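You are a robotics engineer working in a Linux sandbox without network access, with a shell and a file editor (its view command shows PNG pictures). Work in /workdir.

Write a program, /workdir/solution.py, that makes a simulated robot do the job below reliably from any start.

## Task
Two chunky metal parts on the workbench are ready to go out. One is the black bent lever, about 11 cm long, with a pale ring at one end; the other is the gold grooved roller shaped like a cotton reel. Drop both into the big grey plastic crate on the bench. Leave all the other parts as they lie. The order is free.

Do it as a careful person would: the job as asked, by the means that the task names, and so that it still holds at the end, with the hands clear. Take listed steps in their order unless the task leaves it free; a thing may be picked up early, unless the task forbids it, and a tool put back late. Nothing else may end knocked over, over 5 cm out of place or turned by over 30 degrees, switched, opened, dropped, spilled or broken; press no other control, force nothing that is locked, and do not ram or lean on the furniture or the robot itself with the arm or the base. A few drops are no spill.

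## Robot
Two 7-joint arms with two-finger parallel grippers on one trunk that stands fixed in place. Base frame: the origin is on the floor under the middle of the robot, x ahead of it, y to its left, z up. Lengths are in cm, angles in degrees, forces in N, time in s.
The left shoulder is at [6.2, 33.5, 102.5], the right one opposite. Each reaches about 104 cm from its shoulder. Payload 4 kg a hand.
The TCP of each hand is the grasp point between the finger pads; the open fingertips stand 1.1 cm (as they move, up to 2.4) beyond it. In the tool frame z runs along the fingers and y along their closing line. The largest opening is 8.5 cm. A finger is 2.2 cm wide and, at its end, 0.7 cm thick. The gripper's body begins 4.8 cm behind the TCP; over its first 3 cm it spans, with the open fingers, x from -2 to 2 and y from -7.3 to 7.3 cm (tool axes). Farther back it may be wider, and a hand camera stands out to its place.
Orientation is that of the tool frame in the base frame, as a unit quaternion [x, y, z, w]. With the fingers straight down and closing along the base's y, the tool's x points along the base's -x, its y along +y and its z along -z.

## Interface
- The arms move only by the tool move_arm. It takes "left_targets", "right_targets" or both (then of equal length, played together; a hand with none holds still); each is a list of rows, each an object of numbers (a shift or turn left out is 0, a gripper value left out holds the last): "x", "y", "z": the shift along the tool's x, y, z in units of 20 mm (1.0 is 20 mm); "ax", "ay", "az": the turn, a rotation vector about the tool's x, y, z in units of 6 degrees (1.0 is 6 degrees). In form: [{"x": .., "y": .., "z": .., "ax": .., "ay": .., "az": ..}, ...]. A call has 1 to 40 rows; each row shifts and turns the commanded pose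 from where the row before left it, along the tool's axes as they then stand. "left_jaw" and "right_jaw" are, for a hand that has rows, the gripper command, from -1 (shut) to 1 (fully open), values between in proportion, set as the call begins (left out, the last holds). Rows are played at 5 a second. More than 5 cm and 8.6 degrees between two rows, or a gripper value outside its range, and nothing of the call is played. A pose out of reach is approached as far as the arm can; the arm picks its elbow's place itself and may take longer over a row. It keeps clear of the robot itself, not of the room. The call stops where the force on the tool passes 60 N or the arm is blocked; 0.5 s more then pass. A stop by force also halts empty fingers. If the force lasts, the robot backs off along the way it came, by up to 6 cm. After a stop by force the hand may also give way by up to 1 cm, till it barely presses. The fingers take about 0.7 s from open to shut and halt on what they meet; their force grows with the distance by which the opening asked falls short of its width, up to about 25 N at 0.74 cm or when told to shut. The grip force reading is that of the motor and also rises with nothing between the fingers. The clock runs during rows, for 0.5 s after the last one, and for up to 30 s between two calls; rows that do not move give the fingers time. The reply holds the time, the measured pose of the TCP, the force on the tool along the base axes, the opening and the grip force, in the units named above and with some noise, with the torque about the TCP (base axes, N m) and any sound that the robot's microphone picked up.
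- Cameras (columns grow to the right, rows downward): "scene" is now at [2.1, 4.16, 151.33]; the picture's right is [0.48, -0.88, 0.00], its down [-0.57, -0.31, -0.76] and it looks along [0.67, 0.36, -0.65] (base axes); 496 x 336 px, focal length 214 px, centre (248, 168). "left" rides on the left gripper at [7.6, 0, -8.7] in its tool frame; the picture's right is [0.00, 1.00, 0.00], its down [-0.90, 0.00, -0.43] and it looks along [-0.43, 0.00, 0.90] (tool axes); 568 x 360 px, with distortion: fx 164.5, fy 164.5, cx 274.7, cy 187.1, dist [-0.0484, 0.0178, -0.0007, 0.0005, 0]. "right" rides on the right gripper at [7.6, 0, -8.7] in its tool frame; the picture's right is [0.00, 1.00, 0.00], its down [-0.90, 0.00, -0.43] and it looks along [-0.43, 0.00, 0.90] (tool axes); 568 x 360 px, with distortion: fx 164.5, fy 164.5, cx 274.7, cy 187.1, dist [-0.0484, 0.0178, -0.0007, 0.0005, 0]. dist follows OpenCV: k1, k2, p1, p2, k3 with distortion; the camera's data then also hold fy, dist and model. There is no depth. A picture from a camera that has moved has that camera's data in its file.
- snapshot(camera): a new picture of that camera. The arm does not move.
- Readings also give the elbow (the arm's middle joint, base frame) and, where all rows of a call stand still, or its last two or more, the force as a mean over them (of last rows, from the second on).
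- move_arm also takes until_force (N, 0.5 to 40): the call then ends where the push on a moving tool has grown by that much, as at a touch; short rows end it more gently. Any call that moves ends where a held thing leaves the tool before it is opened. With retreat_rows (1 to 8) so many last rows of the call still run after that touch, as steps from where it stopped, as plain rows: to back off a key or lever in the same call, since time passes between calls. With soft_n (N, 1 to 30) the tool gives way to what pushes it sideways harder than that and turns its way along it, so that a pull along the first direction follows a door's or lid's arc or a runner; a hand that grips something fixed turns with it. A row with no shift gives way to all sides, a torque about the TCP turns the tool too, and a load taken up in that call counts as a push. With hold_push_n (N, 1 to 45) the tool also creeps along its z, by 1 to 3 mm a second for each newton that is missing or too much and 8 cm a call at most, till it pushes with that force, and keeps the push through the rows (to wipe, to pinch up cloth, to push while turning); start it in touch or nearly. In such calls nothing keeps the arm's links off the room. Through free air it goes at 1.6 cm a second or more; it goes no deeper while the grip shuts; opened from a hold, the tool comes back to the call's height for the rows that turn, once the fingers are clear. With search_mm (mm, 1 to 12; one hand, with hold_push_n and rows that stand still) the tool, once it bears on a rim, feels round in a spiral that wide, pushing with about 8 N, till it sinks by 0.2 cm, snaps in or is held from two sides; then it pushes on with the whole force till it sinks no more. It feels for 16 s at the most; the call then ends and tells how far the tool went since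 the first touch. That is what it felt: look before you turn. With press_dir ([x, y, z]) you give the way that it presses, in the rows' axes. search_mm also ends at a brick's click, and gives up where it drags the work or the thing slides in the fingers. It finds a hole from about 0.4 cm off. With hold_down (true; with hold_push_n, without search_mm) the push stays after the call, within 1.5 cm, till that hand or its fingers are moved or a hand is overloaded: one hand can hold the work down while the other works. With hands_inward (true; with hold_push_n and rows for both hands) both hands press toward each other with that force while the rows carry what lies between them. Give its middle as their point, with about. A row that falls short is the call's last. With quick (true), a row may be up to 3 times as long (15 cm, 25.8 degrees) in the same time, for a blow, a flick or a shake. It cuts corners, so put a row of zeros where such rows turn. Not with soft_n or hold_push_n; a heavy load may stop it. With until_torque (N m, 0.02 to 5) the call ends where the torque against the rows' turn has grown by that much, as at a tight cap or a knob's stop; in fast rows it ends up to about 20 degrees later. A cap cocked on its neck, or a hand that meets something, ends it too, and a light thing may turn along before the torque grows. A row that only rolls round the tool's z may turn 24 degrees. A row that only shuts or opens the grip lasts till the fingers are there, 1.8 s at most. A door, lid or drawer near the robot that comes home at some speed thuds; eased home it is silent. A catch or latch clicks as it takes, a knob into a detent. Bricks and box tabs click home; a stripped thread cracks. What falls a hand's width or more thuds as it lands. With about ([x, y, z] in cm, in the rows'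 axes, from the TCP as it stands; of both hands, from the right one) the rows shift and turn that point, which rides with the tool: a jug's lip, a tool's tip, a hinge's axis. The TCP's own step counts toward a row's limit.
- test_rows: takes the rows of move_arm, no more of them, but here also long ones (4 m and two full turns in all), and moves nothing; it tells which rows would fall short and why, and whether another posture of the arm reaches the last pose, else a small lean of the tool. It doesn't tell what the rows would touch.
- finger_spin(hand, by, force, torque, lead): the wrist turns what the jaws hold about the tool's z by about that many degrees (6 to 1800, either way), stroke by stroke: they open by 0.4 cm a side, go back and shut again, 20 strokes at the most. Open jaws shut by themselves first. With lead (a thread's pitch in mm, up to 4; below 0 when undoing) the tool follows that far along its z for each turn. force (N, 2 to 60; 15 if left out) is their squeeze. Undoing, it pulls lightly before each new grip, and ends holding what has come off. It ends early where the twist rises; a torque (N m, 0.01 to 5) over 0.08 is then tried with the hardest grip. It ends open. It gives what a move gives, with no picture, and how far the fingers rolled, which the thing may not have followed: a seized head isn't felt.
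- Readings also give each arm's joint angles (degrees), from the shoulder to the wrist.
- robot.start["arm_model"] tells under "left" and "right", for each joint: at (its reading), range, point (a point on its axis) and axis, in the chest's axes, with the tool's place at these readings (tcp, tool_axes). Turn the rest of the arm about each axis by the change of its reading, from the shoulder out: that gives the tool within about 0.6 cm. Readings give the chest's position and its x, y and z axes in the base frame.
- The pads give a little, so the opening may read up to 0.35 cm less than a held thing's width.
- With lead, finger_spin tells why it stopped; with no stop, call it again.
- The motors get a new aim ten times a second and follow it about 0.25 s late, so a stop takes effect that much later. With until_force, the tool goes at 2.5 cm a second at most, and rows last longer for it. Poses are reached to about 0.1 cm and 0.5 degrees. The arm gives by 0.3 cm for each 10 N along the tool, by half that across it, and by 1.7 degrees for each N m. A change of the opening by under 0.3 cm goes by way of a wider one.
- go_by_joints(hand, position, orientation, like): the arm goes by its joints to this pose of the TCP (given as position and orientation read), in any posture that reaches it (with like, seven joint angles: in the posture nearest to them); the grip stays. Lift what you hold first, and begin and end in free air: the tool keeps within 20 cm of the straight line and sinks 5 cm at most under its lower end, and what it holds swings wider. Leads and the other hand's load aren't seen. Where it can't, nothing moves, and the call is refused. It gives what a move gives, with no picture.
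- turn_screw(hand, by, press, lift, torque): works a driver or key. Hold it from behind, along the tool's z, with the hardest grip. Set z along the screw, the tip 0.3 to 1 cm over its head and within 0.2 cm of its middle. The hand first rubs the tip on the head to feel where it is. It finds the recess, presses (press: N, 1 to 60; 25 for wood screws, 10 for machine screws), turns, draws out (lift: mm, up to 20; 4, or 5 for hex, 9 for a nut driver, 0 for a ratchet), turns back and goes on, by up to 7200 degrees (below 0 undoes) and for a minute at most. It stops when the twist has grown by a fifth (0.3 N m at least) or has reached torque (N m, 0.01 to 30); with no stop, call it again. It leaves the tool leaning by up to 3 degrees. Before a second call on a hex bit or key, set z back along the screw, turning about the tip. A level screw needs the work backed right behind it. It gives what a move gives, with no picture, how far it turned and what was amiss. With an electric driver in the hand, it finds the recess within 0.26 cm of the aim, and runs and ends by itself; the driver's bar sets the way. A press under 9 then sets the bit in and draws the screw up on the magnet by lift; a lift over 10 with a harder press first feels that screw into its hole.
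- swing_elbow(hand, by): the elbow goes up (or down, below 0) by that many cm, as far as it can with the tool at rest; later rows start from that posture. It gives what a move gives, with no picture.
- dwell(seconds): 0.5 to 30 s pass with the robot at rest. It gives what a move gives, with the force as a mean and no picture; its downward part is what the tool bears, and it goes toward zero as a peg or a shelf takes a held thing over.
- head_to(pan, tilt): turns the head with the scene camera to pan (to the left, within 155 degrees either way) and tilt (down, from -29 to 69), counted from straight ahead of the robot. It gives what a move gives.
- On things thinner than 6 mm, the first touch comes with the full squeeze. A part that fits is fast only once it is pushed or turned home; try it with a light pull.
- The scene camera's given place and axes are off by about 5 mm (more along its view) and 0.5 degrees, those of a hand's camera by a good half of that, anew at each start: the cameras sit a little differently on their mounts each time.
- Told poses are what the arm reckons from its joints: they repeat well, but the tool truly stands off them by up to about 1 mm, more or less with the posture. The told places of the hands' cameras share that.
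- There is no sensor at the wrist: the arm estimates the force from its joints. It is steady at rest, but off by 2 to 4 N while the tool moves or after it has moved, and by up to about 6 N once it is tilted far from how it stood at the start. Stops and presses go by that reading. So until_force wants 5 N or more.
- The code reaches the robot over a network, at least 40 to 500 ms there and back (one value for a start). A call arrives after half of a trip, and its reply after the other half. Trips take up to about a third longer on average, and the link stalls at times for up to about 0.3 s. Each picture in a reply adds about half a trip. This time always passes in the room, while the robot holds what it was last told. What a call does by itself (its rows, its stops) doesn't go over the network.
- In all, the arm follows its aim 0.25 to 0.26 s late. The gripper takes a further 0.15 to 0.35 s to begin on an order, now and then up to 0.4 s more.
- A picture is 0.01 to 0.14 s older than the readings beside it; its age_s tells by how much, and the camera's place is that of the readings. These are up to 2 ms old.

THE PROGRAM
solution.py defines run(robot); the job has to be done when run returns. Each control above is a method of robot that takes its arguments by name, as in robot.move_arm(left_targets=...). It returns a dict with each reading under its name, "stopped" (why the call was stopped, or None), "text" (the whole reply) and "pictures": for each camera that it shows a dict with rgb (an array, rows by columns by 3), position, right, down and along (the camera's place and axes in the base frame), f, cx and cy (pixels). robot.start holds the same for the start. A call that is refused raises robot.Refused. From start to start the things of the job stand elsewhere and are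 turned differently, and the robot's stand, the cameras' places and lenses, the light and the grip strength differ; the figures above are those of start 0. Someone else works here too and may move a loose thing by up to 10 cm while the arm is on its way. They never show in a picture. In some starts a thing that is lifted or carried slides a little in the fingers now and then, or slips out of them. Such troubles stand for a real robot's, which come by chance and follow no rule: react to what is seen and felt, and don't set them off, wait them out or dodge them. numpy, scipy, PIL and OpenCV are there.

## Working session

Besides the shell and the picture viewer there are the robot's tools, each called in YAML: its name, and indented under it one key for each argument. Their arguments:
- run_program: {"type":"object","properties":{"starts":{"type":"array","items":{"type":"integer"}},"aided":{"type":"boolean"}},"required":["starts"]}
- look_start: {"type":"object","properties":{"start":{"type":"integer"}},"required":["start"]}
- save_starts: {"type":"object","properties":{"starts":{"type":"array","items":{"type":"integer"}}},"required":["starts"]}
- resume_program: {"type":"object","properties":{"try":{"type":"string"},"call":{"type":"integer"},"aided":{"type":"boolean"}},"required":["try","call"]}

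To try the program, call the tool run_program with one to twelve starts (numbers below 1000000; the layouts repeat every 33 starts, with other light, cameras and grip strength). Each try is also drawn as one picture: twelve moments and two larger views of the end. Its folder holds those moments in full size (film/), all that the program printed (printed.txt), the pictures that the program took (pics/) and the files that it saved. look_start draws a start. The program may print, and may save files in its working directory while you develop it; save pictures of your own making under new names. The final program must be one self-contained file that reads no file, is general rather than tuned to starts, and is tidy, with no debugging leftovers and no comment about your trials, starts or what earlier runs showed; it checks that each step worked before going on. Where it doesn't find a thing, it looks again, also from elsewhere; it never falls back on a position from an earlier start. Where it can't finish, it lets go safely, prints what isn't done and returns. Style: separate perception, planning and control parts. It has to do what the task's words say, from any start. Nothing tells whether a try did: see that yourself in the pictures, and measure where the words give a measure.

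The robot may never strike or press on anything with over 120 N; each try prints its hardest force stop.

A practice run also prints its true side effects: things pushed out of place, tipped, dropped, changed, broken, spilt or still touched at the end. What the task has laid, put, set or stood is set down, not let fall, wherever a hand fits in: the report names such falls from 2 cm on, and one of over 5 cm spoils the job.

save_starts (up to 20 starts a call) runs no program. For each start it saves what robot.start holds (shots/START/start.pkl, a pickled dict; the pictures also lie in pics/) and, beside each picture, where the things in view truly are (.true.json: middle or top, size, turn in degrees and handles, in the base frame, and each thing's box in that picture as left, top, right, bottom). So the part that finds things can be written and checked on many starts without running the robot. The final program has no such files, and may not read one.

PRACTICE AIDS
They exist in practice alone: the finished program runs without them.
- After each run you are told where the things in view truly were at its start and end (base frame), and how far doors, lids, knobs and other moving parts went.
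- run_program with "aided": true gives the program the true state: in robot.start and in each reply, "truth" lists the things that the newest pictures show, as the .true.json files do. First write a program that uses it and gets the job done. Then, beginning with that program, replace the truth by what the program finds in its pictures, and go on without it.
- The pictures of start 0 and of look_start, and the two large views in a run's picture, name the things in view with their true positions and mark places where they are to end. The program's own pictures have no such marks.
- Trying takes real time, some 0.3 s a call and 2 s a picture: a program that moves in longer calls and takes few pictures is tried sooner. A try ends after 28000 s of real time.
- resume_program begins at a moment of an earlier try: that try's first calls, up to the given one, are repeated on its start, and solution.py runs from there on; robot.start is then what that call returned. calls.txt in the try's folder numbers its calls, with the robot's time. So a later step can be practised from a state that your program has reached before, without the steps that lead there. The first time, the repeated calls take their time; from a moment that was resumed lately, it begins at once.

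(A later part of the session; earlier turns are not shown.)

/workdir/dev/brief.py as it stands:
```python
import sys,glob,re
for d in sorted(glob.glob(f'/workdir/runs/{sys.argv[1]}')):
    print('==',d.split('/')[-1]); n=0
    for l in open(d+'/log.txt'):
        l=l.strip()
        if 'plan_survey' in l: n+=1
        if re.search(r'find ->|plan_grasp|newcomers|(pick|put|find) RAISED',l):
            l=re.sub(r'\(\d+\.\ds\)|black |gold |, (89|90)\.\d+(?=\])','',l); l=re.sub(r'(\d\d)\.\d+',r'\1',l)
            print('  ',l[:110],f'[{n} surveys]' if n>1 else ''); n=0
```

run_program:
  starts: [169,171,172,174,175,176,177,179,180,182,183,184]

```text
start 169: the program ran to its end; ended at 663 s after 408 calls; force stops 0; side effects: bell crank on the floor; picture: runs/019_start169/film.png
truly, at the start (base frame, cm): bell crank lever middle [82.1, -2.1, 91.1], turned -90.0 degrees; spares box top [59.0, 29.0, 90.4], turned -90.0 degrees; grooved roller middle [69.0, -15.5, 91.0], turned 112.0 degrees; grey tote middle [59.0, 29.0, 99.0], turned -90.0 degrees
truly, at the end (base frame, cm): grooved roller middle [58.4, 27.8, 91.4], turned -104.0 degrees; vice tommy bar middle [39.0, 75.0, 94.0], slid to 0.0 (shut -6.6, open 4.6); vice screw middle [39.3, 76.0, 94.0], turned to 0.0 degrees (shut -2700.0, open 4140.0); vice jaw middle [46.9, 76.0, 95.3], slid to 0.0 (shut -3.0, open 4.6)
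truly, parts that move: vice tommy bar slides from -66 (shut) to 46 (open) mm: 0 at the start, 0 to 0 on the way, 0 at the end; vice screw turns from -2700 (shut) to 4140 (open) degrees: 0 at the start, 0 to 0 on the way, 0 at the end; vice jaw slides from -30 (shut) to 46 (open) mm: 0 at the start, 0 to 0 on the way, 0 at the end; blue coil spring end slides from 0 (shut) to 34 (open) mm: -0 at the start, -0 to -0 on the way, -0 at the end; gold coil spring end slides from 0 (shut) to 39 (open) mm: -0 at the start, -0 to -0 on the way, -0 at the end; press ram slides from 0 (shut) to 68 (open) mm: -0 at the start, -0 to -0 on the way, -0 at the end; press lever turns from 0 (shut) to 150 (open) degrees: -0 at the start, -0 to -0 on the way, -0 at the end; gauge lifting lever turns from 0 (shut) to 42 (open) degrees: -0 at the start, -0 to -0 on the way, -0 at the end
The black lever: it slipped as it was lifted. Looking again.
The black lever: stopped in row 11 (right hand): the held thing left the tool; the commanded pose is now the measured one. Looking again.
The gold roller: the arm fell short. Looking again.
The gold roller: the arm fell short. Looking again.
The gold roller: the arm fell short. Looking again.
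The gold roller: stopped in row 11 (left hand): the held thing left the tool; the commanded pose is now the measured one. Looking again.
The gold roller: it slipped as it was lifted. Looking again.
The gold roller: it slipped as it was lifted. Looking again.
The gold roller: it slipped as it was lifted. Looking again.
The black lever: no grasp leaves the hand enough room. Looking again.
Not done: the black lever was not seen in the crate.
The gold roller is in the crate.

start 171: the program ran to its end; ended at 615 s after 305 calls; force stops 0; side effects: none; picture: runs/019_start171/film.png
truly, at the start (base frame, cm): bell crank lever middle [72.1, -7.1, 91.1], turned -90.0 degrees; spares box top [49.0, 24.0, 90.4], turned -90.0 degrees; grooved roller middle [63.2, -27.8, 91.0], turned 146.0 degrees; grey tote middle [49.0, 24.0, 99.0], turned -90.0 degrees
truly, at the end (base frame, cm): bell crank lever middle [50.6, 2.7, 91.3], turned 108.0 degrees; spares box top [49.0, 24.0, 90.4], turned -90.0 degrees; grooved roller middle [52.0, 16.1, 91.4], turned 175.0 degrees; vice jaw middle [36.9, 71.0, 95.3], slid to 0.0 (shut -3.0, open 4.6); vice tommy bar middle [29.0, 70.0, 94.0], slid to 0.0 (shut -6.6, open 4.6); steel mounting plate middle [45.0, 51.0, 90.4], turned -90.0 degrees
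truly, parts that move: vice jaw slides from -30 (shut) to 46 (open) mm: 0 at the start, 0 to 0 on the way, 0 at the end; vice tommy bar slides from -66 (shut) to 46 (open) mm: 0 at the start, 0 to 0 on the way, 0 at the end; vice screw turns from -2700 (shut) to 4140 (open) degrees: 0 at the start, 0 to 0 on the way, 0 at the end; press ram slides from 0 (shut) to 68 (open) mm: -0 at the start, -0 to -0 on the way, -0 at the end; press lever turns from 0 (shut) to 150 (open) degrees: -0 at the start, -0 to -0 on the way, -0 at the end; blue coil spring end slides from 0 (shut) to 34 (open) mm: -0 at the start, -0 to -0 on the way, -0 at the end; gold coil spring end slides from 0 (shut) to 39 (open) mm: -0 at the start, -0 to -0 on the way, -0 at the end
The black lever: stopped in row 11 (right hand): the held thing left the tool; the commanded pose is now the measured one. Looking again.
The black lever: it is no longer where it was. Looking again.
Not done: the black lever was not seen in the crate.
The gold roller is in the crate.

start 172: the program ran to its end; ended at 497 s after 265 calls; force stops 0; side effects: none; picture: runs/019_start172/film.png
truly, at the start (base frame, cm): bell crank lever middle [77.1, 2.9, 91.1], turned -90.0 degrees; spares box top [54.0, 34.0, 90.4], turned -90.0 degrees; grooved roller middle [72.3, 9.8, 91.0], turned -80.0 degrees; grey tote middle [54.0, 34.0, 99.0], turned -90.0 degrees; blue coil spring end middle [74.0, -32.5, 95.1], slid to -0.0 (shut 0.0, open 3.4); blue coil spring middle [74.0, -32.5, 91.7], turned -90.0 degrees
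truly, at the end (base frame, cm): bell crank lever middle [54.1, 27.1, 91.5], turned -99.0 degrees; spares box top [54.0, 34.0, 90.4], turned -90.0 degrees; grooved roller middle [72.3, 9.8, 91.0], turned -80.0 degrees; vice tommy bar middle [34.0, 80.0, 94.0], slid to 0.0 (shut -6.6, open 4.6); vice screw middle [34.3, 81.0, 94.0], turned to 0.0 degrees (shut -2700.0, open 4140.0); vice jaw middle [41.9, 81.0, 95.3], slid to 0.0 (shut -3.0, open 4.6); steel mounting plate middle [50.0, 61.0, 90.4], turned -90.0 degrees
truly, parts that move: blue coil spring end slides from 0 (shut) to 34 (open) mm: -0 at the start, -0 to -0 on the way, -0 at the end; vice tommy bar slides from -66 (shut) to 46 (open) mm: 0 at the start, 0 to 0 on the way, 0 at the end; vice screw turns from -2700 (shut) to 4140 (open) degrees: 0 at the start, 0 to 0 on the way, 0 at the end; vice jaw slides from -30 (shut) to 46 (open) mm: 0 at the start, 0 to 0 on the way, 0 at the end; tester power button slides from 0 (shut) to 3 (open) mm: -0 at the start, -0 to -0 on the way, -0 at the end; gold coil spring end slides from 0 (shut) to 39 (open) mm: -0 at the start, -0 to -0 on the way, -0 at the end; press ram slides from 0 (shut) to 68 (open) mm: -0 at the start, -0 to -0 on the way, -0 at the end; press lever turns from 0 (shut) to 150 (open) degrees: -0 at the start, -0 to -0 on the way, -0 at the end
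The black lever: it slipped as it was lifted. Looking again.
The gold roller: the arm fell short. Looking again.
The black lever is in the crate.
Not done: the gold roller was not seen in the crate.

start 174: the program ran to its end; ended at 153 s after 103 calls; force stops 0; side effects: none; picture: runs/019_start174/film.png
truly, at the start (base frame, cm): bell crank lever middle [72.1, -2.1, 91.1], turned -90.0 degrees; spares box top [46.5, 26.2, 90.4], turned 88.0 degrees; grooved roller middle [64.9, -25.5, 91.0], turned 9.0 degrees; grey tote middle [46.5, 26.2, 99.0], turned 88.0 degrees
truly, at the end (base frame, cm): bell crank lever middle [46.2, 21.6, 91.5], turned -36.0 degrees; spares box top [46.5, 26.2, 90.4], turned 88.0 degrees; grooved roller middle [49.7, 33.5, 91.4], turned 65.0 degrees; vice jaw middle [36.9, 76.0, 95.3], slid to 0.0 (shut -3.0, open 4.6); vice tommy bar middle [29.0, 75.0, 94.0], slid to 0.0 (shut -6.6, open 4.6); vice screw middle [29.3, 76.0, 94.0], turned to 0.0 degrees (shut -2700.0, open 4140.0); steel mounting plate middle [45.0, 56.0, 90.4], turned -90.0 degrees
truly, parts that move: vice jaw slides from -30 (shut) to 46 (open) mm: 0 at the start, 0 to 0 on the way, 0 at the end; vice tommy bar slides from -66 (shut) to 46 (open) mm: 0 at the start, 0 to 0 on the way, 0 at the end; vice screw turns from -2700 (shut) to 4140 (open) degrees: 0 at the start, 0 to 0 on the way, 0 at the end; press lever turns from 0 (shut) to 150 (open) degrees: -0 at the start, -0 to -0 on the way, -0 at the end; press ram slides from 0 (shut) to 68 (open) mm: -0 at the start, -0 to -0 on the way, -0 at the end; blue coil spring end slides from 0 (shut) to 34 (open) mm: -0 at the start, -0 to -0 on the way, -0 at the end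; gold coil spring end slides from 0 (shut) to 39 (open) mm: -0 at the start, -0 to -0 on the way, -0 at the end; silver coil spring end slides from 0 (shut) to 36 (open) mm: -0 at the start, -0 to -0 on the way, -0 at the end
The black lever is in the crate.
The gold roller is in the crate.

start 175: the program ran to its end; ended at 162 s after 103 calls; force stops 0; side effects: none; picture: runs/019_start175/film.png
truly, at the start (base frame, cm): bell crank lever middle [77.1, -7.1, 91.1], turned -90.0 degrees; spares box top [54.0, 24.0, 90.4], turned -90.0 degrees; grooved roller middle [76.8, 3.2, 91.0], turned -52.0 degrees; grey tote middle [54.0, 24.0, 99.0], turned -90.0 degrees
truly, at the end (base frame, cm): bell crank lever middle [56.7, 22.3, 91.5], turned -39.0 degrees; grooved roller middle [56.8, 33.8, 91.4], turned -67.0 degrees; vice tommy bar middle [34.0, 70.0, 94.0], slid to 0.0 (shut -6.6, open 4.6); vice screw middle [34.3, 71.0, 94.0], turned to 0.0 degrees (shut -2700.0, open 4140.0); vice jaw middle [41.9, 71.0, 95.3], slid to 0.0 (shut -3.0, open 4.6); steel mounting plate middle [50.0, 51.0, 90.4], turned -90.0 degrees
truly, parts that move: vice tommy bar slides from -66 (shut) to 46 (open) mm: 0 at the start, 0 to 0 on the way, 0 at the end; vice screw turns from -2700 (shut) to 4140 (open) degrees: 0 at the start, 0 to 0 on the way, 0 at the end; vice jaw slides from -30 (shut) to 46 (open) mm: 0 at the start, 0 to 0 on the way, 0 at the end; press ram slides from 0 (shut) to 68 (open) mm: -0 at the start, -0 to -0 on the way, -0 at the end; press lever turns from 0 (shut) to 150 (open) degrees: -0 at the start, -0 to -0 on the way, -0 at the end; blue coil spring end slides from 0 (shut) to 34 (open) mm: -0 at the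 start, -0 to -0 on the way, -0 at the end; gold coil spring end slides from 0 (shut) to 39 (open) mm: -0 at the start, -0 to -0 on the way, -0 at the end
The black lever is in the crate.
The gold roller is in the crate.

start 176: the program ran to its end; ended at 168 s after 103 calls; force stops 0; side effects: none; picture: runs/019_start176/film.png
truly, at the start (base frame, cm): bell crank lever middle [82.1, -7.1, 91.1], turned -90.0 degrees; spares box top [59.0, 24.0, 90.4], turned -90.0 degrees; grooved roller middle [91.1, 5.8, 91.0], turned -39.0 degrees; grey tote middle [59.0, 24.0, 99.0], turned -90.0 degrees
truly, at the end (base frame, cm): bell crank lever middle [61.3, 21.9, 91.5], turned -41.0 degrees; grooved roller middle [61.8, 33.6, 91.4], turned 4.0 degrees; vice tommy bar middle [39.0, 70.0, 94.0], slid to 0.0 (shut -6.6, open 4.6); vice screw middle [39.3, 71.0, 94.0], turned to 0.0 degrees (shut -2700.0, open 4140.0); vice jaw middle [46.9, 71.0, 95.3], slid to 0.0 (shut -3.0, open 4.6)
truly, parts that move: vice tommy bar slides from -66 (shut) to 46 (open) mm: 0 at the start, 0 to 0 on the way, 0 at the end; vice screw turns from -2700 (shut) to 4140 (open) degrees: 0 at the start, 0 to 0 on the way, 0 at the end; vice jaw slides from -30 (shut) to 46 (open) mm: 0 at the start, 0 to 0 on the way, 0 at the end; press ram slides from 0 (shut) to 68 (open) mm: -0 at the start, -0 to -0 on the way, -0 at the end; blue coil spring end slides from 0 (shut) to 34 (open) mm: -0 at the start, -0 to -0 on the way, -0 at the end; gold coil spring end slides from 0 (shut) to 39 (open) mm: -0 at the start, -0 to -0 on the way, -0 at the end; silver coil spring end slides from 0 (shut) to 36 (open) mm: -0 at the start, -0 to -0 on the way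, -0 at the end; press lever turns from 0 (shut) to 150 (open) degrees: -0 at the start, -0 to -0 on the way, -0 at the end
The black lever is in the crate.
The gold roller is in the crate.

start 177: the program ran to its end; ended at 350 s after 184 calls; force stops 0; side effects: none; picture: runs/019_start177/film.png
truly, at the start (base frame, cm): bell crank lever middle [77.1, -2.1, 91.1], turned -90.0 degrees; spares box top [54.0, 29.0, 90.4], turned -90.0 degrees; grooved roller middle [80.8, 7.8, 91.0], turned 106.0 degrees; grey tote middle [54.0, 29.0, 99.0], turned -90.0 degrees; blue coil spring end middle [74.0, -37.5, 95.1], slid to -0.0 (shut 0.0, open 3.4); blue coil spring middle [74.0, -37.5, 91.7], turned -90.0 degrees
truly, at the end (base frame, cm): bell crank lever middle [56.0, 29.1, 91.5], turned -37.0 degrees; grooved roller middle [54.0, 38.9, 91.4], turned 141.0 degrees; vice tommy bar middle [34.0, 75.0, 94.0], slid to 0.0 (shut -6.6, open 4.6); vice screw middle [34.3, 76.0, 94.0], turned to 0.0 degrees (shut -2700.0, open 4140.0); vice jaw middle [41.9, 76.0, 95.3], slid to 0.0 (shut -3.0, open 4.6); steel mounting plate middle [50.0, 56.0, 90.4], turned -90.0 degrees
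truly, parts that move: blue coil spring end slides from 0 (shut) to 34 (open) mm: -0 at the start, -0 to -0 on the way, -0 at the end; vice tommy bar slides from -66 (shut) to 46 (open) mm: 0 at the start, 0 to 0 on the way, 0 at the end; vice screw turns from -2700 (shut) to 4140 (open) degrees: 0 at the start, 0 to 0 on the way, 0 at the end; vice jaw slides from -30 (shut) to 46 (open) mm: 0 at the start, 0 to 0 on the way, 0 at the end; press ram slides from 0 (shut) to 68 (open) mm: -0 at the start, -0 to -0 on the way, -0 at the end; press lever turns from 0 (shut) to 150 (open) degrees: -0 at the start, -0 to -0 on the way, -0 at the end; gold coil spring end slides from 0 (shut) to 39 (open) mm: -0 at the start, -0 to -0 on the way, -0 at the end
The black lever: stopped in row 11 (right hand): the held thing left the tool; the commanded pose is now the measured one. Looking again.
The black lever: no grasp leaves the hand enough room. Looking again.
The black lever: no grasp leaves the hand enough room. Looking again.
The black lever is in the crate.
The gold roller is in the crate.

start 179: the program ran to its end; ended at 399 s after 222 calls; force stops 0; side effects: none; picture: runs/019_start179/film.png
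truly, at the start (base frame, cm): bell crank lever middle [77.1, -2.1, 91.1], turned -90.0 degrees; spares box top [54.0, 29.0, 90.4], turned -90.0 degrees; grooved roller middle [66.0, -7.8, 91.0], turned 140.0 degrees; grey tote middle [54.0, 29.0, 99.0], turned -90.0 degrees
truly, at the end (base frame, cm): spares box top [54.0, 29.4, 90.4], turned -90.0 degrees; grooved roller middle [54.2, 21.7, 91.4], turned 158.0 degrees; vice tommy bar middle [34.0, 75.0, 94.0], slid to 0.0 (shut -6.6, open 4.6); vice screw middle [34.3, 76.0, 94.0], turned to 0.0 degrees (shut -2700.0, open 4140.0); vice jaw middle [41.9, 76.0, 95.3], slid to 0.0 (shut -3.0, open 4.6); steel mounting plate middle [50.0, 56.0, 90.4], turned -90.0 degrees
truly, parts that move: vice tommy bar slides from -66 (shut) to 46 (open) mm: 0 at the start, 0 to 0 on the way, 0 at the end; vice screw turns from -2700 (shut) to 4140 (open) degrees: 0 at the start, 0 to 0 on the way, 0 at the end; vice jaw slides from -30 (shut) to 46 (open) mm: 0 at the start, 0 to 0 on the way, 0 at the end; press ram slides from 0 (shut) to 68 (open) mm: -0 at the start, -0 to -0 on the way, -0 at the end; press lever turns from 0 (shut) to 150 (open) degrees: -0 at the start, -0 to -0 on the way, -0 at the end; blue coil spring end slides from 0 (shut) to 34 (open) mm: -0 at the start, -0 to -0 on the way, -0 at the end; gold coil spring end slides from 0 (shut) to 39 (open) mm: -0 at the start, -0 to -0 on the way, -0 at the end
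The black lever: stopped in row 4 (right hand): the held thing left the tool; the commanded pose is now the measured one. Looking again.
The black lever: the fingers met something on the way down. Looking again.
The black lever: stopped in row 10 (right hand): the held thing left the tool; the commanded pose is now the measured one. Looking again.
The black lever: no grasp leaves the hand enough room. Looking again.
The black lever is in the crate.
The gold roller is in the crate.

start 180: the program ran to its end; ended at 258 s after 163 calls; force stops 0; side effects: none; picture: runs/019_start180/film.png
truly, at the start (base frame, cm): bell crank lever middle [72.1, -2.1, 91.1], turned -90.0 degrees; spares box top [49.0, 29.0, 90.4], turned -90.0 degrees; grooved roller middle [71.9, -23.0, 91.0], turned -54.0 degrees; grey tote middle [49.0, 29.0, 99.0], turned -90.0 degrees
truly, at the end (base frame, cm): bell crank lever middle [48.1, 34.8, 92.1], turned 36.0 degrees; spares box top [49.0, 29.2, 90.4], turned -90.0 degrees; grooved roller middle [52.1, 24.4, 91.4], turned 132.0 degrees; vice jaw middle [36.9, 76.0, 95.3], slid to 0.0 (shut -3.0, open 4.6); vice tommy bar middle [29.0, 75.0, 94.0], slid to 0.0 (shut -6.6, open 4.6); vice screw middle [29.3, 76.0, 94.0], turned to 0.0 degrees (shut -2700.0, open 4140.0); steel mounting plate middle [45.0, 56.0, 90.4], turned -90.0 degrees
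truly, parts that move: vice jaw slides from -30 (shut) to 46 (open) mm: 0 at the start, 0 to 0 on the way, 0 at the end; vice tommy bar slides from -66 (shut) to 46 (open) mm: 0 at the start, 0 to 0 on the way, 0 at the end; vice screw turns from -2700 (shut) to 4140 (open) degrees: 0 at the start, 0 to 0 on the way, 0 at the end; press lever turns from 0 (shut) to 150 (open) degrees: -0 at the start, -0 to -0 on the way, -0 at the end; press ram slides from 0 (shut) to 68 (open) mm: -0 at the start, -0 to -0 on the way, -0 at the end; blue coil spring end slides from 0 (shut) to 34 (open) mm: -0 at the start, -0 to -0 on the way, -0 at the end; tester platen slides from 0 (shut) to 56 (open) mm: 0 at the start, 0 to 0 on the way, 0 at the end; gold coil spring end slides from 0 (shut) to 39 (open) mm: -0 at the start, -0 to -0 on the way, -0 at the end
The black lever: stopped in row 11 (right hand): the held thing left the tool; the commanded pose is now the measured one. Looking again.
The gold roller: stopped in row 4 (right hand): the held thing left the tool; the commanded pose is now the measured one. Looking again.
The black lever is in the crate.
The gold roller is in the crate.

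start 182: the program ran to its end; ended at 168 s after 103 calls; force stops 0; side effects: none; picture: runs/019_start182/film.png
truly, at the start (base frame, cm): bell crank lever middle [72.1, 2.9, 91.1], turned -90.0 degrees; spares box top [49.0, 34.0, 90.4], turned -90.0 degrees; grooved roller middle [66.5, 9.8, 91.0], turned -117.0 degrees; blue coil spring end middle [69.0, -32.5, 95.1], slid to -0.0 (shut 0.0, open 3.4); grey tote middle [49.0, 34.0, 99.0], turned -90.0 degrees; blue coil spring middle [69.0, -32.5, 91.7], turned -90.0 degrees; ribbed rubber bush middle [66.9, -10.0, 90.8], turned -90.0 degrees
truly, at the end (base frame, cm): bell crank lever middle [48.7, 31.9, 91.5], turned -35.0 degrees; spares box top [49.0, 34.0, 90.4], turned -90.0 degrees; grooved roller middle [51.8, 42.7, 91.4], turned -150.0 degrees; vice jaw middle [36.9, 81.0, 95.3], slid to 0.0 (shut -3.0, open 4.6); vice tommy bar middle [29.0, 80.0, 94.0], slid to 0.0 (shut -6.6, open 4.6); vice screw middle [29.3, 81.0, 94.0], turned to 0.0 degrees (shut -2700.0, open 4140.0); steel mounting plate middle [45.0, 61.0, 90.4], turned -90.0 degrees
truly, parts that move: blue coil spring end slides from 0 (shut) to 34 (open) mm: -0 at the start, -0 to -0 on the way, -0 at the end; vice jaw slides from -30 (shut) to 46 (open) mm: 0 at the start, 0 to 0 on the way, 0 at the end; vice tommy bar slides from -66 (shut) to 46 (open) mm: 0 at the start, 0 to 0 on the way, 0 at the end; vice screw turns from -2700 (shut) to 4140 (open) degrees: 0 at the start, 0 to 0 on the way, 0 at the end; tester power button slides from 0 (shut) to 3 (open) mm: -0 at the start, -0 to -0 on the way, -0 at the end; press lever turns from 0 (shut) to 150 (open) degrees: -0 at the start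, -0 to -0 on the way, -0 at the end; press ram slides from 0 (shut) to 68 (open) mm: -0 at the start, -0 to -0 on the way, -0 at the end; gold coil spring end slides from 0 (shut) to 39 (open) mm: -0 at the start, -0 to -0 on the way, -0 at the end
The black lever is in the crate.
The gold roller is in the crate.

start 183: the program ran to its end; ended at 172 s after 116 calls; force stops 0; side effects: none; picture: runs/019_start183/film.png
truly, at the start (base frame, cm): bell crank lever middle [77.1, 2.9, 91.1], turned -90.0 degrees; spares box top [54.0, 34.0, 90.4], turned -90.0 degrees; grooved roller middle [78.4, 8.4, 91.0], turned 23.0 degrees; grey tote middle [54.0, 34.0, 99.0], turned -90.0 degrees; blue coil spring end middle [74.0, -32.5, 95.1], slid to -0.0 (shut 0.0, open 3.4); blue coil spring middle [74.0, -32.5, 91.7], turned -90.0 degrees
truly, at the end (base frame, cm): bell crank lever middle [57.2, 29.4, 91.5], turned -55.0 degrees; grooved roller middle [56.9, 38.7, 91.4], turned 27.0 degrees; vice tommy bar middle [34.0, 80.0, 94.0], slid to 0.0 (shut -6.6, open 4.6); vice screw middle [34.3, 81.0, 94.0], turned to 0.0 degrees (shut -2700.0, open 4140.0); vice jaw middle [41.9, 81.0, 95.3], slid to 0.0 (shut -3.0, open 4.6); steel mounting plate middle [50.0, 61.0, 90.4], turned -90.0 degrees
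truly, parts that move: blue coil spring end slides from 0 (shut) to 34 (open) mm: -0 at the start, -0 to -0 on the way, -0 at the end; vice tommy bar slides from -66 (shut) to 46 (open) mm: 0 at the start, 0 to 0 on the way, 0 at the end; vice screw turns from -2700 (shut) to 4140 (open) degrees: 0 at the start, 0 to 0 on the way, 0 at the end; vice jaw slides from -30 (shut) to 46 (open) mm: 0 at the start, 0 to 0 on the way, 0 at the end; tester power button slides from 0 (shut) to 3 (open) mm: -0 at the start, -0 to -0 on the way, -0 at the end; press ram slides from 0 (shut) to 68 (open) mm: -0 at the start, -0 to -0 on the way, -0 at the end; press lever turns from 0 (shut) to 150 (open) degrees: -0 at the start, -0 to -0 on the way, -0 at the end; gold coil spring end slides from 0 (shut) to 39 (open) mm: -0 at the start, -0 to -0 on the way, -0 at the end
The gold roller: it is no longer where it was. Looking again.
The black lever is in the crate.
The gold roller is in the crate.

start 184: the program ran to its end; ended at 154 s after 103 calls; force stops 0; side effects: none; picture: runs/019_start184/film.png
truly, at the start (base frame, cm): bell crank lever middle [72.1, -2.1, 91.1], turned -90.0 degrees; spares box top [49.0, 29.0, 90.4], turned -90.0 degrees; grooved roller middle [60.4, -4.3, 91.0], turned -33.0 degrees; grey tote middle [49.0, 29.0, 99.0], turned -90.0 degrees
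truly, at the end (base frame, cm): bell crank lever middle [48.6, 24.8, 91.5], turned -37.0 degrees; spares box top [49.0, 29.0, 90.4], turned -90.0 degrees; grooved roller middle [51.9, 37.0, 91.4], turned -5.0 degrees; vice jaw middle [36.9, 76.0, 95.3], slid to 0.0 (shut -3.0, open 4.6); vice tommy bar middle [29.0, 75.0, 94.0], slid to 0.0 (shut -6.6, open 4.6); vice screw middle [29.3, 76.0, 94.0], turned to 0.0 degrees (shut -2700.0, open 4140.0); steel mounting plate middle [45.0, 56.0, 90.4], turned -90.0 degrees
truly, parts that move: vice jaw slides from -30 (shut) to 46 (open) mm: 0 at the start, 0 to 0 on the way, 0 at the end; vice tommy bar slides from -66 (shut) to 46 (open) mm: 0 at the start, 0 to 0 on the way, 0 at the end; vice screw turns from -2700 (shut) to 4140 (open) degrees: 0 at the start, 0 to 0 on the way, 0 at the end; press lever turns from 0 (shut) to 150 (open) degrees: -0 at the start, -0 to -0 on the way, -0 at the end; press ram slides from 0 (shut) to 68 (open) mm: -0 at the start, -0 to -0 on the way, -0 at the end; blue coil spring end slides from 0 (shut) to 34 (open) mm: -0 at the start, -0 to -0 on the way, -0 at the end; gold coil spring end slides from 0 (shut) to 39 (open) mm: -0 at the start, -0 to -0 on the way, -0 at the end
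The black lever is in the crate.
The gold roller is in the crate.
```

```bash
cd /workdir && ls && ls runs | tail -30 && python dev/brief.py '019_start172' && cat runs/019_start172/printed.txt | head -60
```

```text
dev
pics
runs
shots
solution.py
src
src_v2
src_v3
start0
013_start3
013_start4
013_start5
013_start6
013_start7
013_start8
013_start9
014_start0
014_start1
014_start13
014_start3
014_start5
014_start7
014_start8
015_start3
016_start3
017_start3
018_start3
019_start169
019_start171
019_start172
019_start174
019_start175
019_start176
019_start177
019_start179
019_start180
019_start182
019_start183
019_start184
== 019_start172
   95 newcomers -> [[11, 65], [9.0, 60], [8.79, 61]]  
   109 find -> <lever [76, 2.11] yaw 0 r-15 s0.85>  
   109 plan_grasp -> <left <[76, 2.3, 92] h-7 l18> w2.61>  
   132 pick RAISED it slipped as it was lifted 
   144 find -> <lever [70, 4.47] yaw 17 r-15 s0.87>  
   144 plan_grasp -> <left <[70, 4.6, 92] h11 l12> w2.61>  
   195 find -> <lever [53, 26] yaw 351 r-15 s0.79>  
   218 newcomers -> [[40, 80], [82, 84], [80, 85]]  
   321 find -> None  [7 surveys]
   340 find RAISED the arm fell short 
   363 newcomers -> []  
   467 find -> None  [7 surveys]
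   481 find -> <lever [53, 26] yaw 351 r-15 s0.83>  
The black lever: it slipped as it was lifted. Looking again.
The gold roller: the arm fell short. Looking again.
The black lever is in the crate.
Not done: the gold roller was not seen in the crate.
```

```bash
cd /workdir && cat src/a_* src/b_* src/c_*
```

```text
"""Put the black bent lever and the gold grooved roller into the grey crate.

The head camera finds the crate and the patch of bench with small parts on it. The hand cameras map the
tall things from afar, and then take a few pictures from above, which give both the parts (by their
outlines) and whatever stands around them (by stereo). Each part is taken with the grasp that leaves the
most room, set down on the crate's floor, and seen to lie there; one that has moved or slipped is looked
for again. Lengths are in cm and angles in degrees, in the base frame.
"""
import contextlib
import copy
import itertools
from dataclasses import dataclass, field, replace
from functools import cached_property

import cv2
import numpy as np
from scipy import fft, ndimage
from scipy.spatial import cKDTree
from scipy.spatial.transform import Rotation

# ======================================================================================================
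# Geometry of the robot and of the things
# ======================================================================================================

UP = np.array([0.0, 0.0, 1.0])
SHOULDER = {"left": np.array([6.2, 33.5, 102.5]), "right": np.array([6.2, -33.5, 102.5])}
UPPER_ARM, FOREARM, WRIST_TO_TCP = 42.1, 31.4, 31.0
ARM_RADIUS, MAX_WRIST_BEND = 4.7, 110.0
PARK_POSTURE = [-50.0, -5.0, 0.0, 70.0, 0.0, 90.0, 0.0]
CAMERA_IN_TOOL = np.array([7.6, 0.0, -8.7])
CAMERA_AXES_IN_TOOL = np.array([[0.0, 1.0, 0.0], [-0.902, 0.0, -0.432], [-0.432, 0.0, 0.902]])
CAMERA_BOX = np.array([[0.0, 0.0, -13.0], [10.0, 3.0, -7.0]])
FULL_OPENING = 8.5
PAD_WIDTH, PAD_LENGTH, PAD_THICKNESS = 2.2, 3.7, 0.75

USUAL_BENCH_HEIGHT = 90.0
CRATE_HEIGHT, CRATE_FLOOR, CRATE_RIM_WIDTH = 18.0, 0.4, 1.4
CRATE_HALF_RIM = np.array([20.0, 15.0])
CRATE_HALF_FLOOR = np.array([18.3, 13.3])


def unit(heading):
    """The level unit vector(s) with the given heading(s)."""
    angle = np.radians(heading)
    return np.stack([np.cos(angle), np.sin(angle), np.zeros_like(angle)], axis=-1)


def wrap(angle):
    return (angle + 180.0) % 360.0 - 180.0


def bearing(origin, point):
    return float(np.degrees(np.arctan2(point[1] - origin[1], point[0] - origin[0])))


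def level_distance(a, b):
    return np.linalg.norm((np.asarray(a) - b)[..., :2], axis=-1)


def shoulder_distance(points):
    """The level distance from the nearer shoulder."""
    return np.min([level_distance(points, shoulder) for shoulder in SHOULDER.values()], axis=0)


def lattice(*axes):
    """All combinations of the given values, one per row."""
    return np.stack(np.meshgrid(*axes, indexing="ij"), axis=-1).reshape(-1, len(axes))


def tip_reach(opening):
    """How far the fingertips stand beyond the TCP."""
    return float(np.interp(opening, [2.7, 4.25, 6.45, 8.5], [2.37, 2.21, 1.77, 1.07]))


def finger_boxes(opening):
    """Boxes (low corner, high corner) in the tool frame round the +y finger and half of the palm."""
    inner, tip, edge = opening / 2, tip_reach(opening), PAD_WIDTH / 2
    knuckle = max(inner + 3.1, 6.4)
    return np.array([
        [[-edge, inner, tip - PAD_LENGTH], [edge, inner + PAD_THICKNESS, tip]],
        [[-0.8, inner, tip - PAD_LENGTH], [0.8, inner + 1.4, tip - 1.4]],
        [[-1.4, inner, tip - 5.2], [1.4, inner + 3.2, tip - PAD_LENGTH]],
        [[-2.0, inner / 2, tip - 7.4], [2.0, (inner + 3.2 + knuckle) / 2, tip - 5.0]],
        [[-2.0, 0.0, -9.0], [2.0, knuckle, -4.8]],
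    ])


@dataclass(frozen=True, eq=False)
class Pose:
    """A hand pose with a level closing line. The fingers lean from straight down toward `heading`,
    and the hand camera rides on that side."""
    position: np.ndarray
    heading: float
    lean: float

    @cached_property
    def axes(self):
        cos, sin = np.cos(np.radians(self.lean)), np.sin(np.radians(self.lean))
        ahead = unit(self.heading)
        return np.column_stack([ahead * cos + UP * sin, unit(self.heading - 90.0), ahead * sin - UP * cos])

    @property
    def wrist(self):
        return self.position - WRIST_TO_TCP * self.axes[:, 2]

    def shifted(self, by):
        return replace(self, position=self.position + by)

    def drawn_back(self, by):
        return self.shifted(-by * self.axes[:, 2])


def circle(x, y, radius, z, count=24):
    return unit(np.linspace(0.0, 360.0, count, endpoint=False)) * radius + [x, y, z]


def drum(x, y, radius, low, high):
    """Corner points of a cylinder along z."""
    return np.vstack([circle(x, y, radius, low), circle(x, y, radius, high)])


def face_ring(x, y, radius, z):
    """Evenly spread points on a round edge that a face shows."""
    return circle(x, y, radius, z, int(30 * radius))


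def lever_limb(x, y, radius):
    """The flat, tapering plate from the lever's hub to one of its ends."""
    return np.vstack([drum(*disc, -0.17, 0.17) for disc in np.linspace((0, 0, 1.16), (x, y, radius), 6)])


def rounded_rectangle(half, corner, z):
    """Points about 1 cm apart round a level rectangle with rounded corners."""
    rays = unit(np.arange(7.5, 370.0, 15.0))
    corners = rays * corner + np.sign(rays) * [half[0] - corner, half[1] - corner, 0.0] + UP * z
    way = np.concatenate([[0.0], np.cumsum(level_distance(corners[1:], corners[:-1]))])
    return np.column_stack([np.interp(np.arange(0.0, way[-1]), way, axis) for axis in corners.T])


@dataclass(frozen=True)
class Rest:
    """One way in which a thing can lie."""
    roll: float
    pitch: float
    round_from_above: bool = False


@dataclass(frozen=True, eq=False)
class Thing:
    """The shape and look of something that has to be found."""
    name: str
    tone: str                   # the map of a View in which it stands out
    bodies: tuple               # convex pieces of that tone
    face_edges: tuple           # closed edges on its upper and lower faces
    rests: tuple
    fair_score: float           # under which a match is not taken for it
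    sure_score: float           # over which a match needs no second look
    other_bodies: tuple = ()    # convex pieces of another tone
    lengthwise: float = 0.0     # the heading, in its own frame, along which the pads lie best
    level: float = 1.1          # the height over its support at which pictures are compared
    cell: float = 0.2           # the grain of the search for it

    @cached_property
    def corners(self):
        return np.vstack(self.bodies + self.other_bodies)

    @cached_property
    def radius(self):
        return float(np.linalg.norm(self.corners, axis=1).max())


RING, EYE = (4.5, 1.0), (-3.9, 1.75)
LEVER = Thing(
    name="black lever", tone="dark", fair_score=0.42, sure_score=0.7, lengthwise=-7.0,
    bodies=(lever_limb(*RING, 0.9), lever_limb(*EYE, 0.32), drum(*EYE, 0.75, -0.17, 0.17), drum(0, 0, 0.8, -0.6, 1.85)),
    other_bodies=(drum(*RING, 1.1, -0.4, 0.4),),
    face_edges=(face_ring(*RING, 0.9, 0.5), face_ring(*RING, 0.4, 0.5), face_ring(*RING, 0.4, -0.5),
                face_ring(0, 0, 0.55, 1.85), face_ring(0, 0, 0.55, -0.6)),
    rests=(Rest(-15, 0), Rest(74, 10), Rest(100, 11), Rest(-134, 0), Rest(-168, 12)))

ROLLER = Thing(
    name="gold roller", tone="gold", fair_score=0.55, sure_score=0.75,
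    bodies=tuple(np.vstack([drum(0, 0, 1.35, 0.8 * end, 1.05 * end), drum(0, 0, 0.8, 0, 0.45 * end)])
                 for end in (1, -1)),
    face_edges=tuple(face_ring(0, 0, radius, z) for radius in (1.35, 0.48) for z in (1.05, -1.05)),
    rests=(Rest(0, 0, round_from_above=True), Rest(90, 0)))

PARTS = (LEVER, ROLLER)

CRATE = Thing(
    name="grey crate", tone="shade", fair_score=0.35, sure_score=0.6, level=CRATE_HEIGHT, cell=0.6,
    bodies=(np.vstack([rounded_rectangle(CRATE_HALF_RIM, 2.5, CRATE_HEIGHT - drop) for drop in (0.0, 0.8)]),),
    face_edges=(rounded_rectangle(CRATE_HALF_RIM, 2.5, CRATE_HEIGHT),
                rounded_rectangle(CRATE_HALF_RIM - CRATE_RIM_WIDTH, 1.5, CRATE_HEIGHT)),
    rests=(Rest(0, 0),))


@dataclass(frozen=True, eq=False)
class Placement:
    """A thing lying in one of its rests; `foot` is the point of the support under its origin."""
    thing: Thing
    rest: Rest
    foot: np.ndarray
    yaw: float
    score: float = 0.0

    @cached_property
    def axes(self):
        return Rotation.from_euler("xyz", [self.rest.roll, self.rest.pitch, self.yaw], degrees=True).as_matrix()

    @cached_property
    def origin(self):
        return self.foot - UP * (self.thing.corners @ self.axes[2]).min(initial=0.0)

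    @cached_property
    def corners(self):
        return self.place(self.thing.corners)

    @property
    def is_sure(self):
        return self.score > self.thing.sure_score

    @property
    def is_likely(self):
        return self.score > self.thing.sure_score - 0.08

    def shifted(self, by):
        return replace(self, foot=self.foot + by)

    def place(self, points):
        return self.origin + points @ self.axes.T

    def beyond(self, half, points):
        """How far points lie outside a level rectangle about the origin; below 0 inside it."""
        return (np.abs((points - self.origin) @ self.axes[:, :2]) - half).max(axis=-1)


# ======================================================================================================
# Perception
# ======================================================================================================

TONE_SHARE = 0.4            # of a match's score; the rest is for the direction of its edges
STILL_THERE_SCORE = 0.28    # enough to bear out a match from a single view


def climb(score, start, steps, rounds=4):
    """Maximise `score` (which rates many rows at once) on ever finer lattices round `start`."""
    best, steps = np.array(start, float), np.array(steps, float)
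    offsets = lattice(*[np.arange(-2, 3) if step else [0] for step in steps])
    for _ in range(rounds):
        trials = best + offsets * steps
        scores = score(trials)
        best, steps = trials[np.argmax(scores)], steps / 2
    return best, float(scores.max())


def sample(image, pixels):
    """Bilinear samples of an image at pixel positions of any shape; zero outside it."""
    flat = pixels.reshape(-1, pixels.shape[-2], 2).astype(np.float32)
    values = cv2.remap(image, flat, None, cv2.INTER_LINEAR)
    return values.reshape(pixels.shape[:-1] + image.shape[2:])


def blur(image, sigma):
    return cv2.GaussianBlur(image, (0, 0), sigma)


class View:
    """One picture with its camera. `opening` is that of the fingers in view, if there are any."""

    def __init__(self, picture, opening=None, mount_error=(0.0, 0.0, 0.0)):
        self.rgb = np.asarray(picture["rgb"], np.float32)
        self.axes = np.array([picture["right"], picture["down"], picture["along"]], float)
        self.tool_axes = self.axes.T @ CAMERA_AXES_IN_TOOL
        self.tcp = picture["position"] - self.tool_axes @ CAMERA_IN_TOOL
        self.origin = picture["position"] + self.tool_axes @ np.asarray(mount_error)
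        self.focal = np.array([picture["f"], picture.get("fy", picture["f"])])
        self.centre = np.array([picture["cx"], picture["cy"]]) - 0.5
        self.distortion = np.asarray(picture.get("dist", np.zeros(5)), float)
        self.opening = opening

    def turned(self, frame):
        """The same view, told in other axes (the rows of `frame`)."""
        view = copy.copy(self)
        view.origin, view.axes, view.clear = frame @ self.origin, self.axes @ frame.T, self.clear
        return view

    def project(self, points):
        local = (points - self.origin) @ self.axes.T
        depth = np.maximum(local[..., 2], 1e-3)
        x, y = np.clip(local[..., 0] / depth, -4, 4), np.clip(local[..., 1] / depth, -4, 4)
        k1, k2, p1, p2, k3 = self.distortion
        r2 = x * x + y * y
        gain = 1 + r2 * (k1 + r2 * (k2 + r2 * k3))
        bent = np.stack([x * gain + 2 * p1 * x * y + p2 * (r2 + 2 * x * x),
                         y * gain + 2 * p2 * x * y + p1 * (r2 + 2 * y * y)], axis=-1)
        return bent * self.focal + self.centre

    def ground(self, height, stride):
        """Where the rays of every `stride`-th pixel meet the level plane at `height`."""
        rows, columns = (np.arange(0.0, size, stride) for size in self.rgb.shape[:2])
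        bent = (lattice(rows, columns)[:, ::-1] - self.centre) / self.focal
        straight = cv2.undistortPoints(bent[:, None], np.eye(3), self.distortion)[:, 0]
        rays = straight @ self.axes[:2] + self.axes[2]
        rays *= (height - self.origin[2]) / np.minimum(rays[:, 2:], -1e-3)
        return (self.origin + rays).reshape(len(rows), len(columns), 3)

    def at(self, image, points):
        return sample(image, self.project(points))

    @cached_property
    def shade(self):
        """Log brightness, so that differences do not depend on the light."""
        return np.log(blur(self.rgb.mean(axis=2), 0.6) + 12.0)

    @cached_property
    def dark(self):
        return -self.shade

    @cached_property
    def balanced(self):
        """The colours without the camera's cast; most of the room is grey."""
        usual = self.rgb[self.clear > 0] + 8.0
        cast = np.median(usual / usual.mean(axis=1, keepdims=True), axis=0)
        headroom = np.clip((255.0 - self.rgb.max(axis=2, keepdims=True)) / 100.0, 0, 1)
        return blur(self.rgb / cast ** headroom, 0.6)

    @cached_property
    def gold(self):
        """Strength of the roller's greenish gold; orange and brown count for nothing."""
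        red, green, blue = np.moveaxis(self.balanced, 2, 0)
        return np.clip((green - blue - 2 * np.maximum(red - green, 0)) / (np.maximum(red, green) + 30), 0, 0.35)

    @cached_property
    def clear(self):
        """1 where the room is seen, 0 where the hand's own fingers are."""
        mask = np.zeros(self.rgb.shape[:2], np.uint8)
        mask[2:-2, 2:-2] = 1
        if self.opening is not None:
            for box, mirror in itertools.product(finger_boxes(self.opening), (1, -1)):
                corners = lattice(*box.T) * [1, mirror, 1]
                pixels = self.project(self.tcp + corners @ self.tool_axes.T)
                cv2.fillConvexPoly(mask, cv2.convexHull(np.rint(pixels).astype(np.int32)), 0)
        return cv2.erode(mask, np.ones((5, 5), np.uint8)).astype(np.float32)


def measure_mount_error(pictures):
    """How far a hand camera sits from its told place (tool axes), from pictures of its open fingers."""
    inner, tip, edge, gap = FULL_OPENING / 2, tip_reach(FULL_OPENING), PAD_WIDTH / 2, 0.1
    root, outer = tip - PAD_LENGTH + 0.1, inner + PAD_THICKNESS
    pad_edges = [  # from, to, toward the lighter side, samples
        ((edge, inner + 0.12, root), (edge, inner + 0.12, tip), (0, 1, 0), 12),
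        ((edge, outer, root), (edge, outer, tip - 1.4), (0, -1, 0), 8),
        ((edge, inner + 0.2, root), (edge, outer - 0.1, root), (0, 0, 1), 4),
        ((-edge, inner, tip), (edge, inner, tip), (0, -1, 0), 12),
        ((-edge, inner, root), (-edge, inner, tip), (0, -1, 0), 12),
    ]
    points = np.vstack([np.linspace(a, b, n) for a, b, _, n in pad_edges])
    lighter = np.vstack([np.tile(side, (n, 1)) for _, _, side, n in pad_edges]) * gap
    points, lighter = (np.vstack([half, half * [1, -1, 1]]) for half in (points, lighter))
    view = View(pictures[0])
    shade = np.mean([View(picture).shade for picture in pictures], axis=0)

    def contrast(errors):
        light, dark = (view.at(shade, view.tcp + (points + step - errors[:, None]) @ view.tool_axes.T)
                       for step in (lighter, -lighter))
        return np.tanh(light - dark).mean(axis=1)

    coarse = 0.15 * lattice(np.arange(-7, 8), np.arange(-7, 8), np.arange(-10, 11))
    return climb(contrast, coarse[np.argmax(contrast(coarse))], [0.1] * 3)[0]
```

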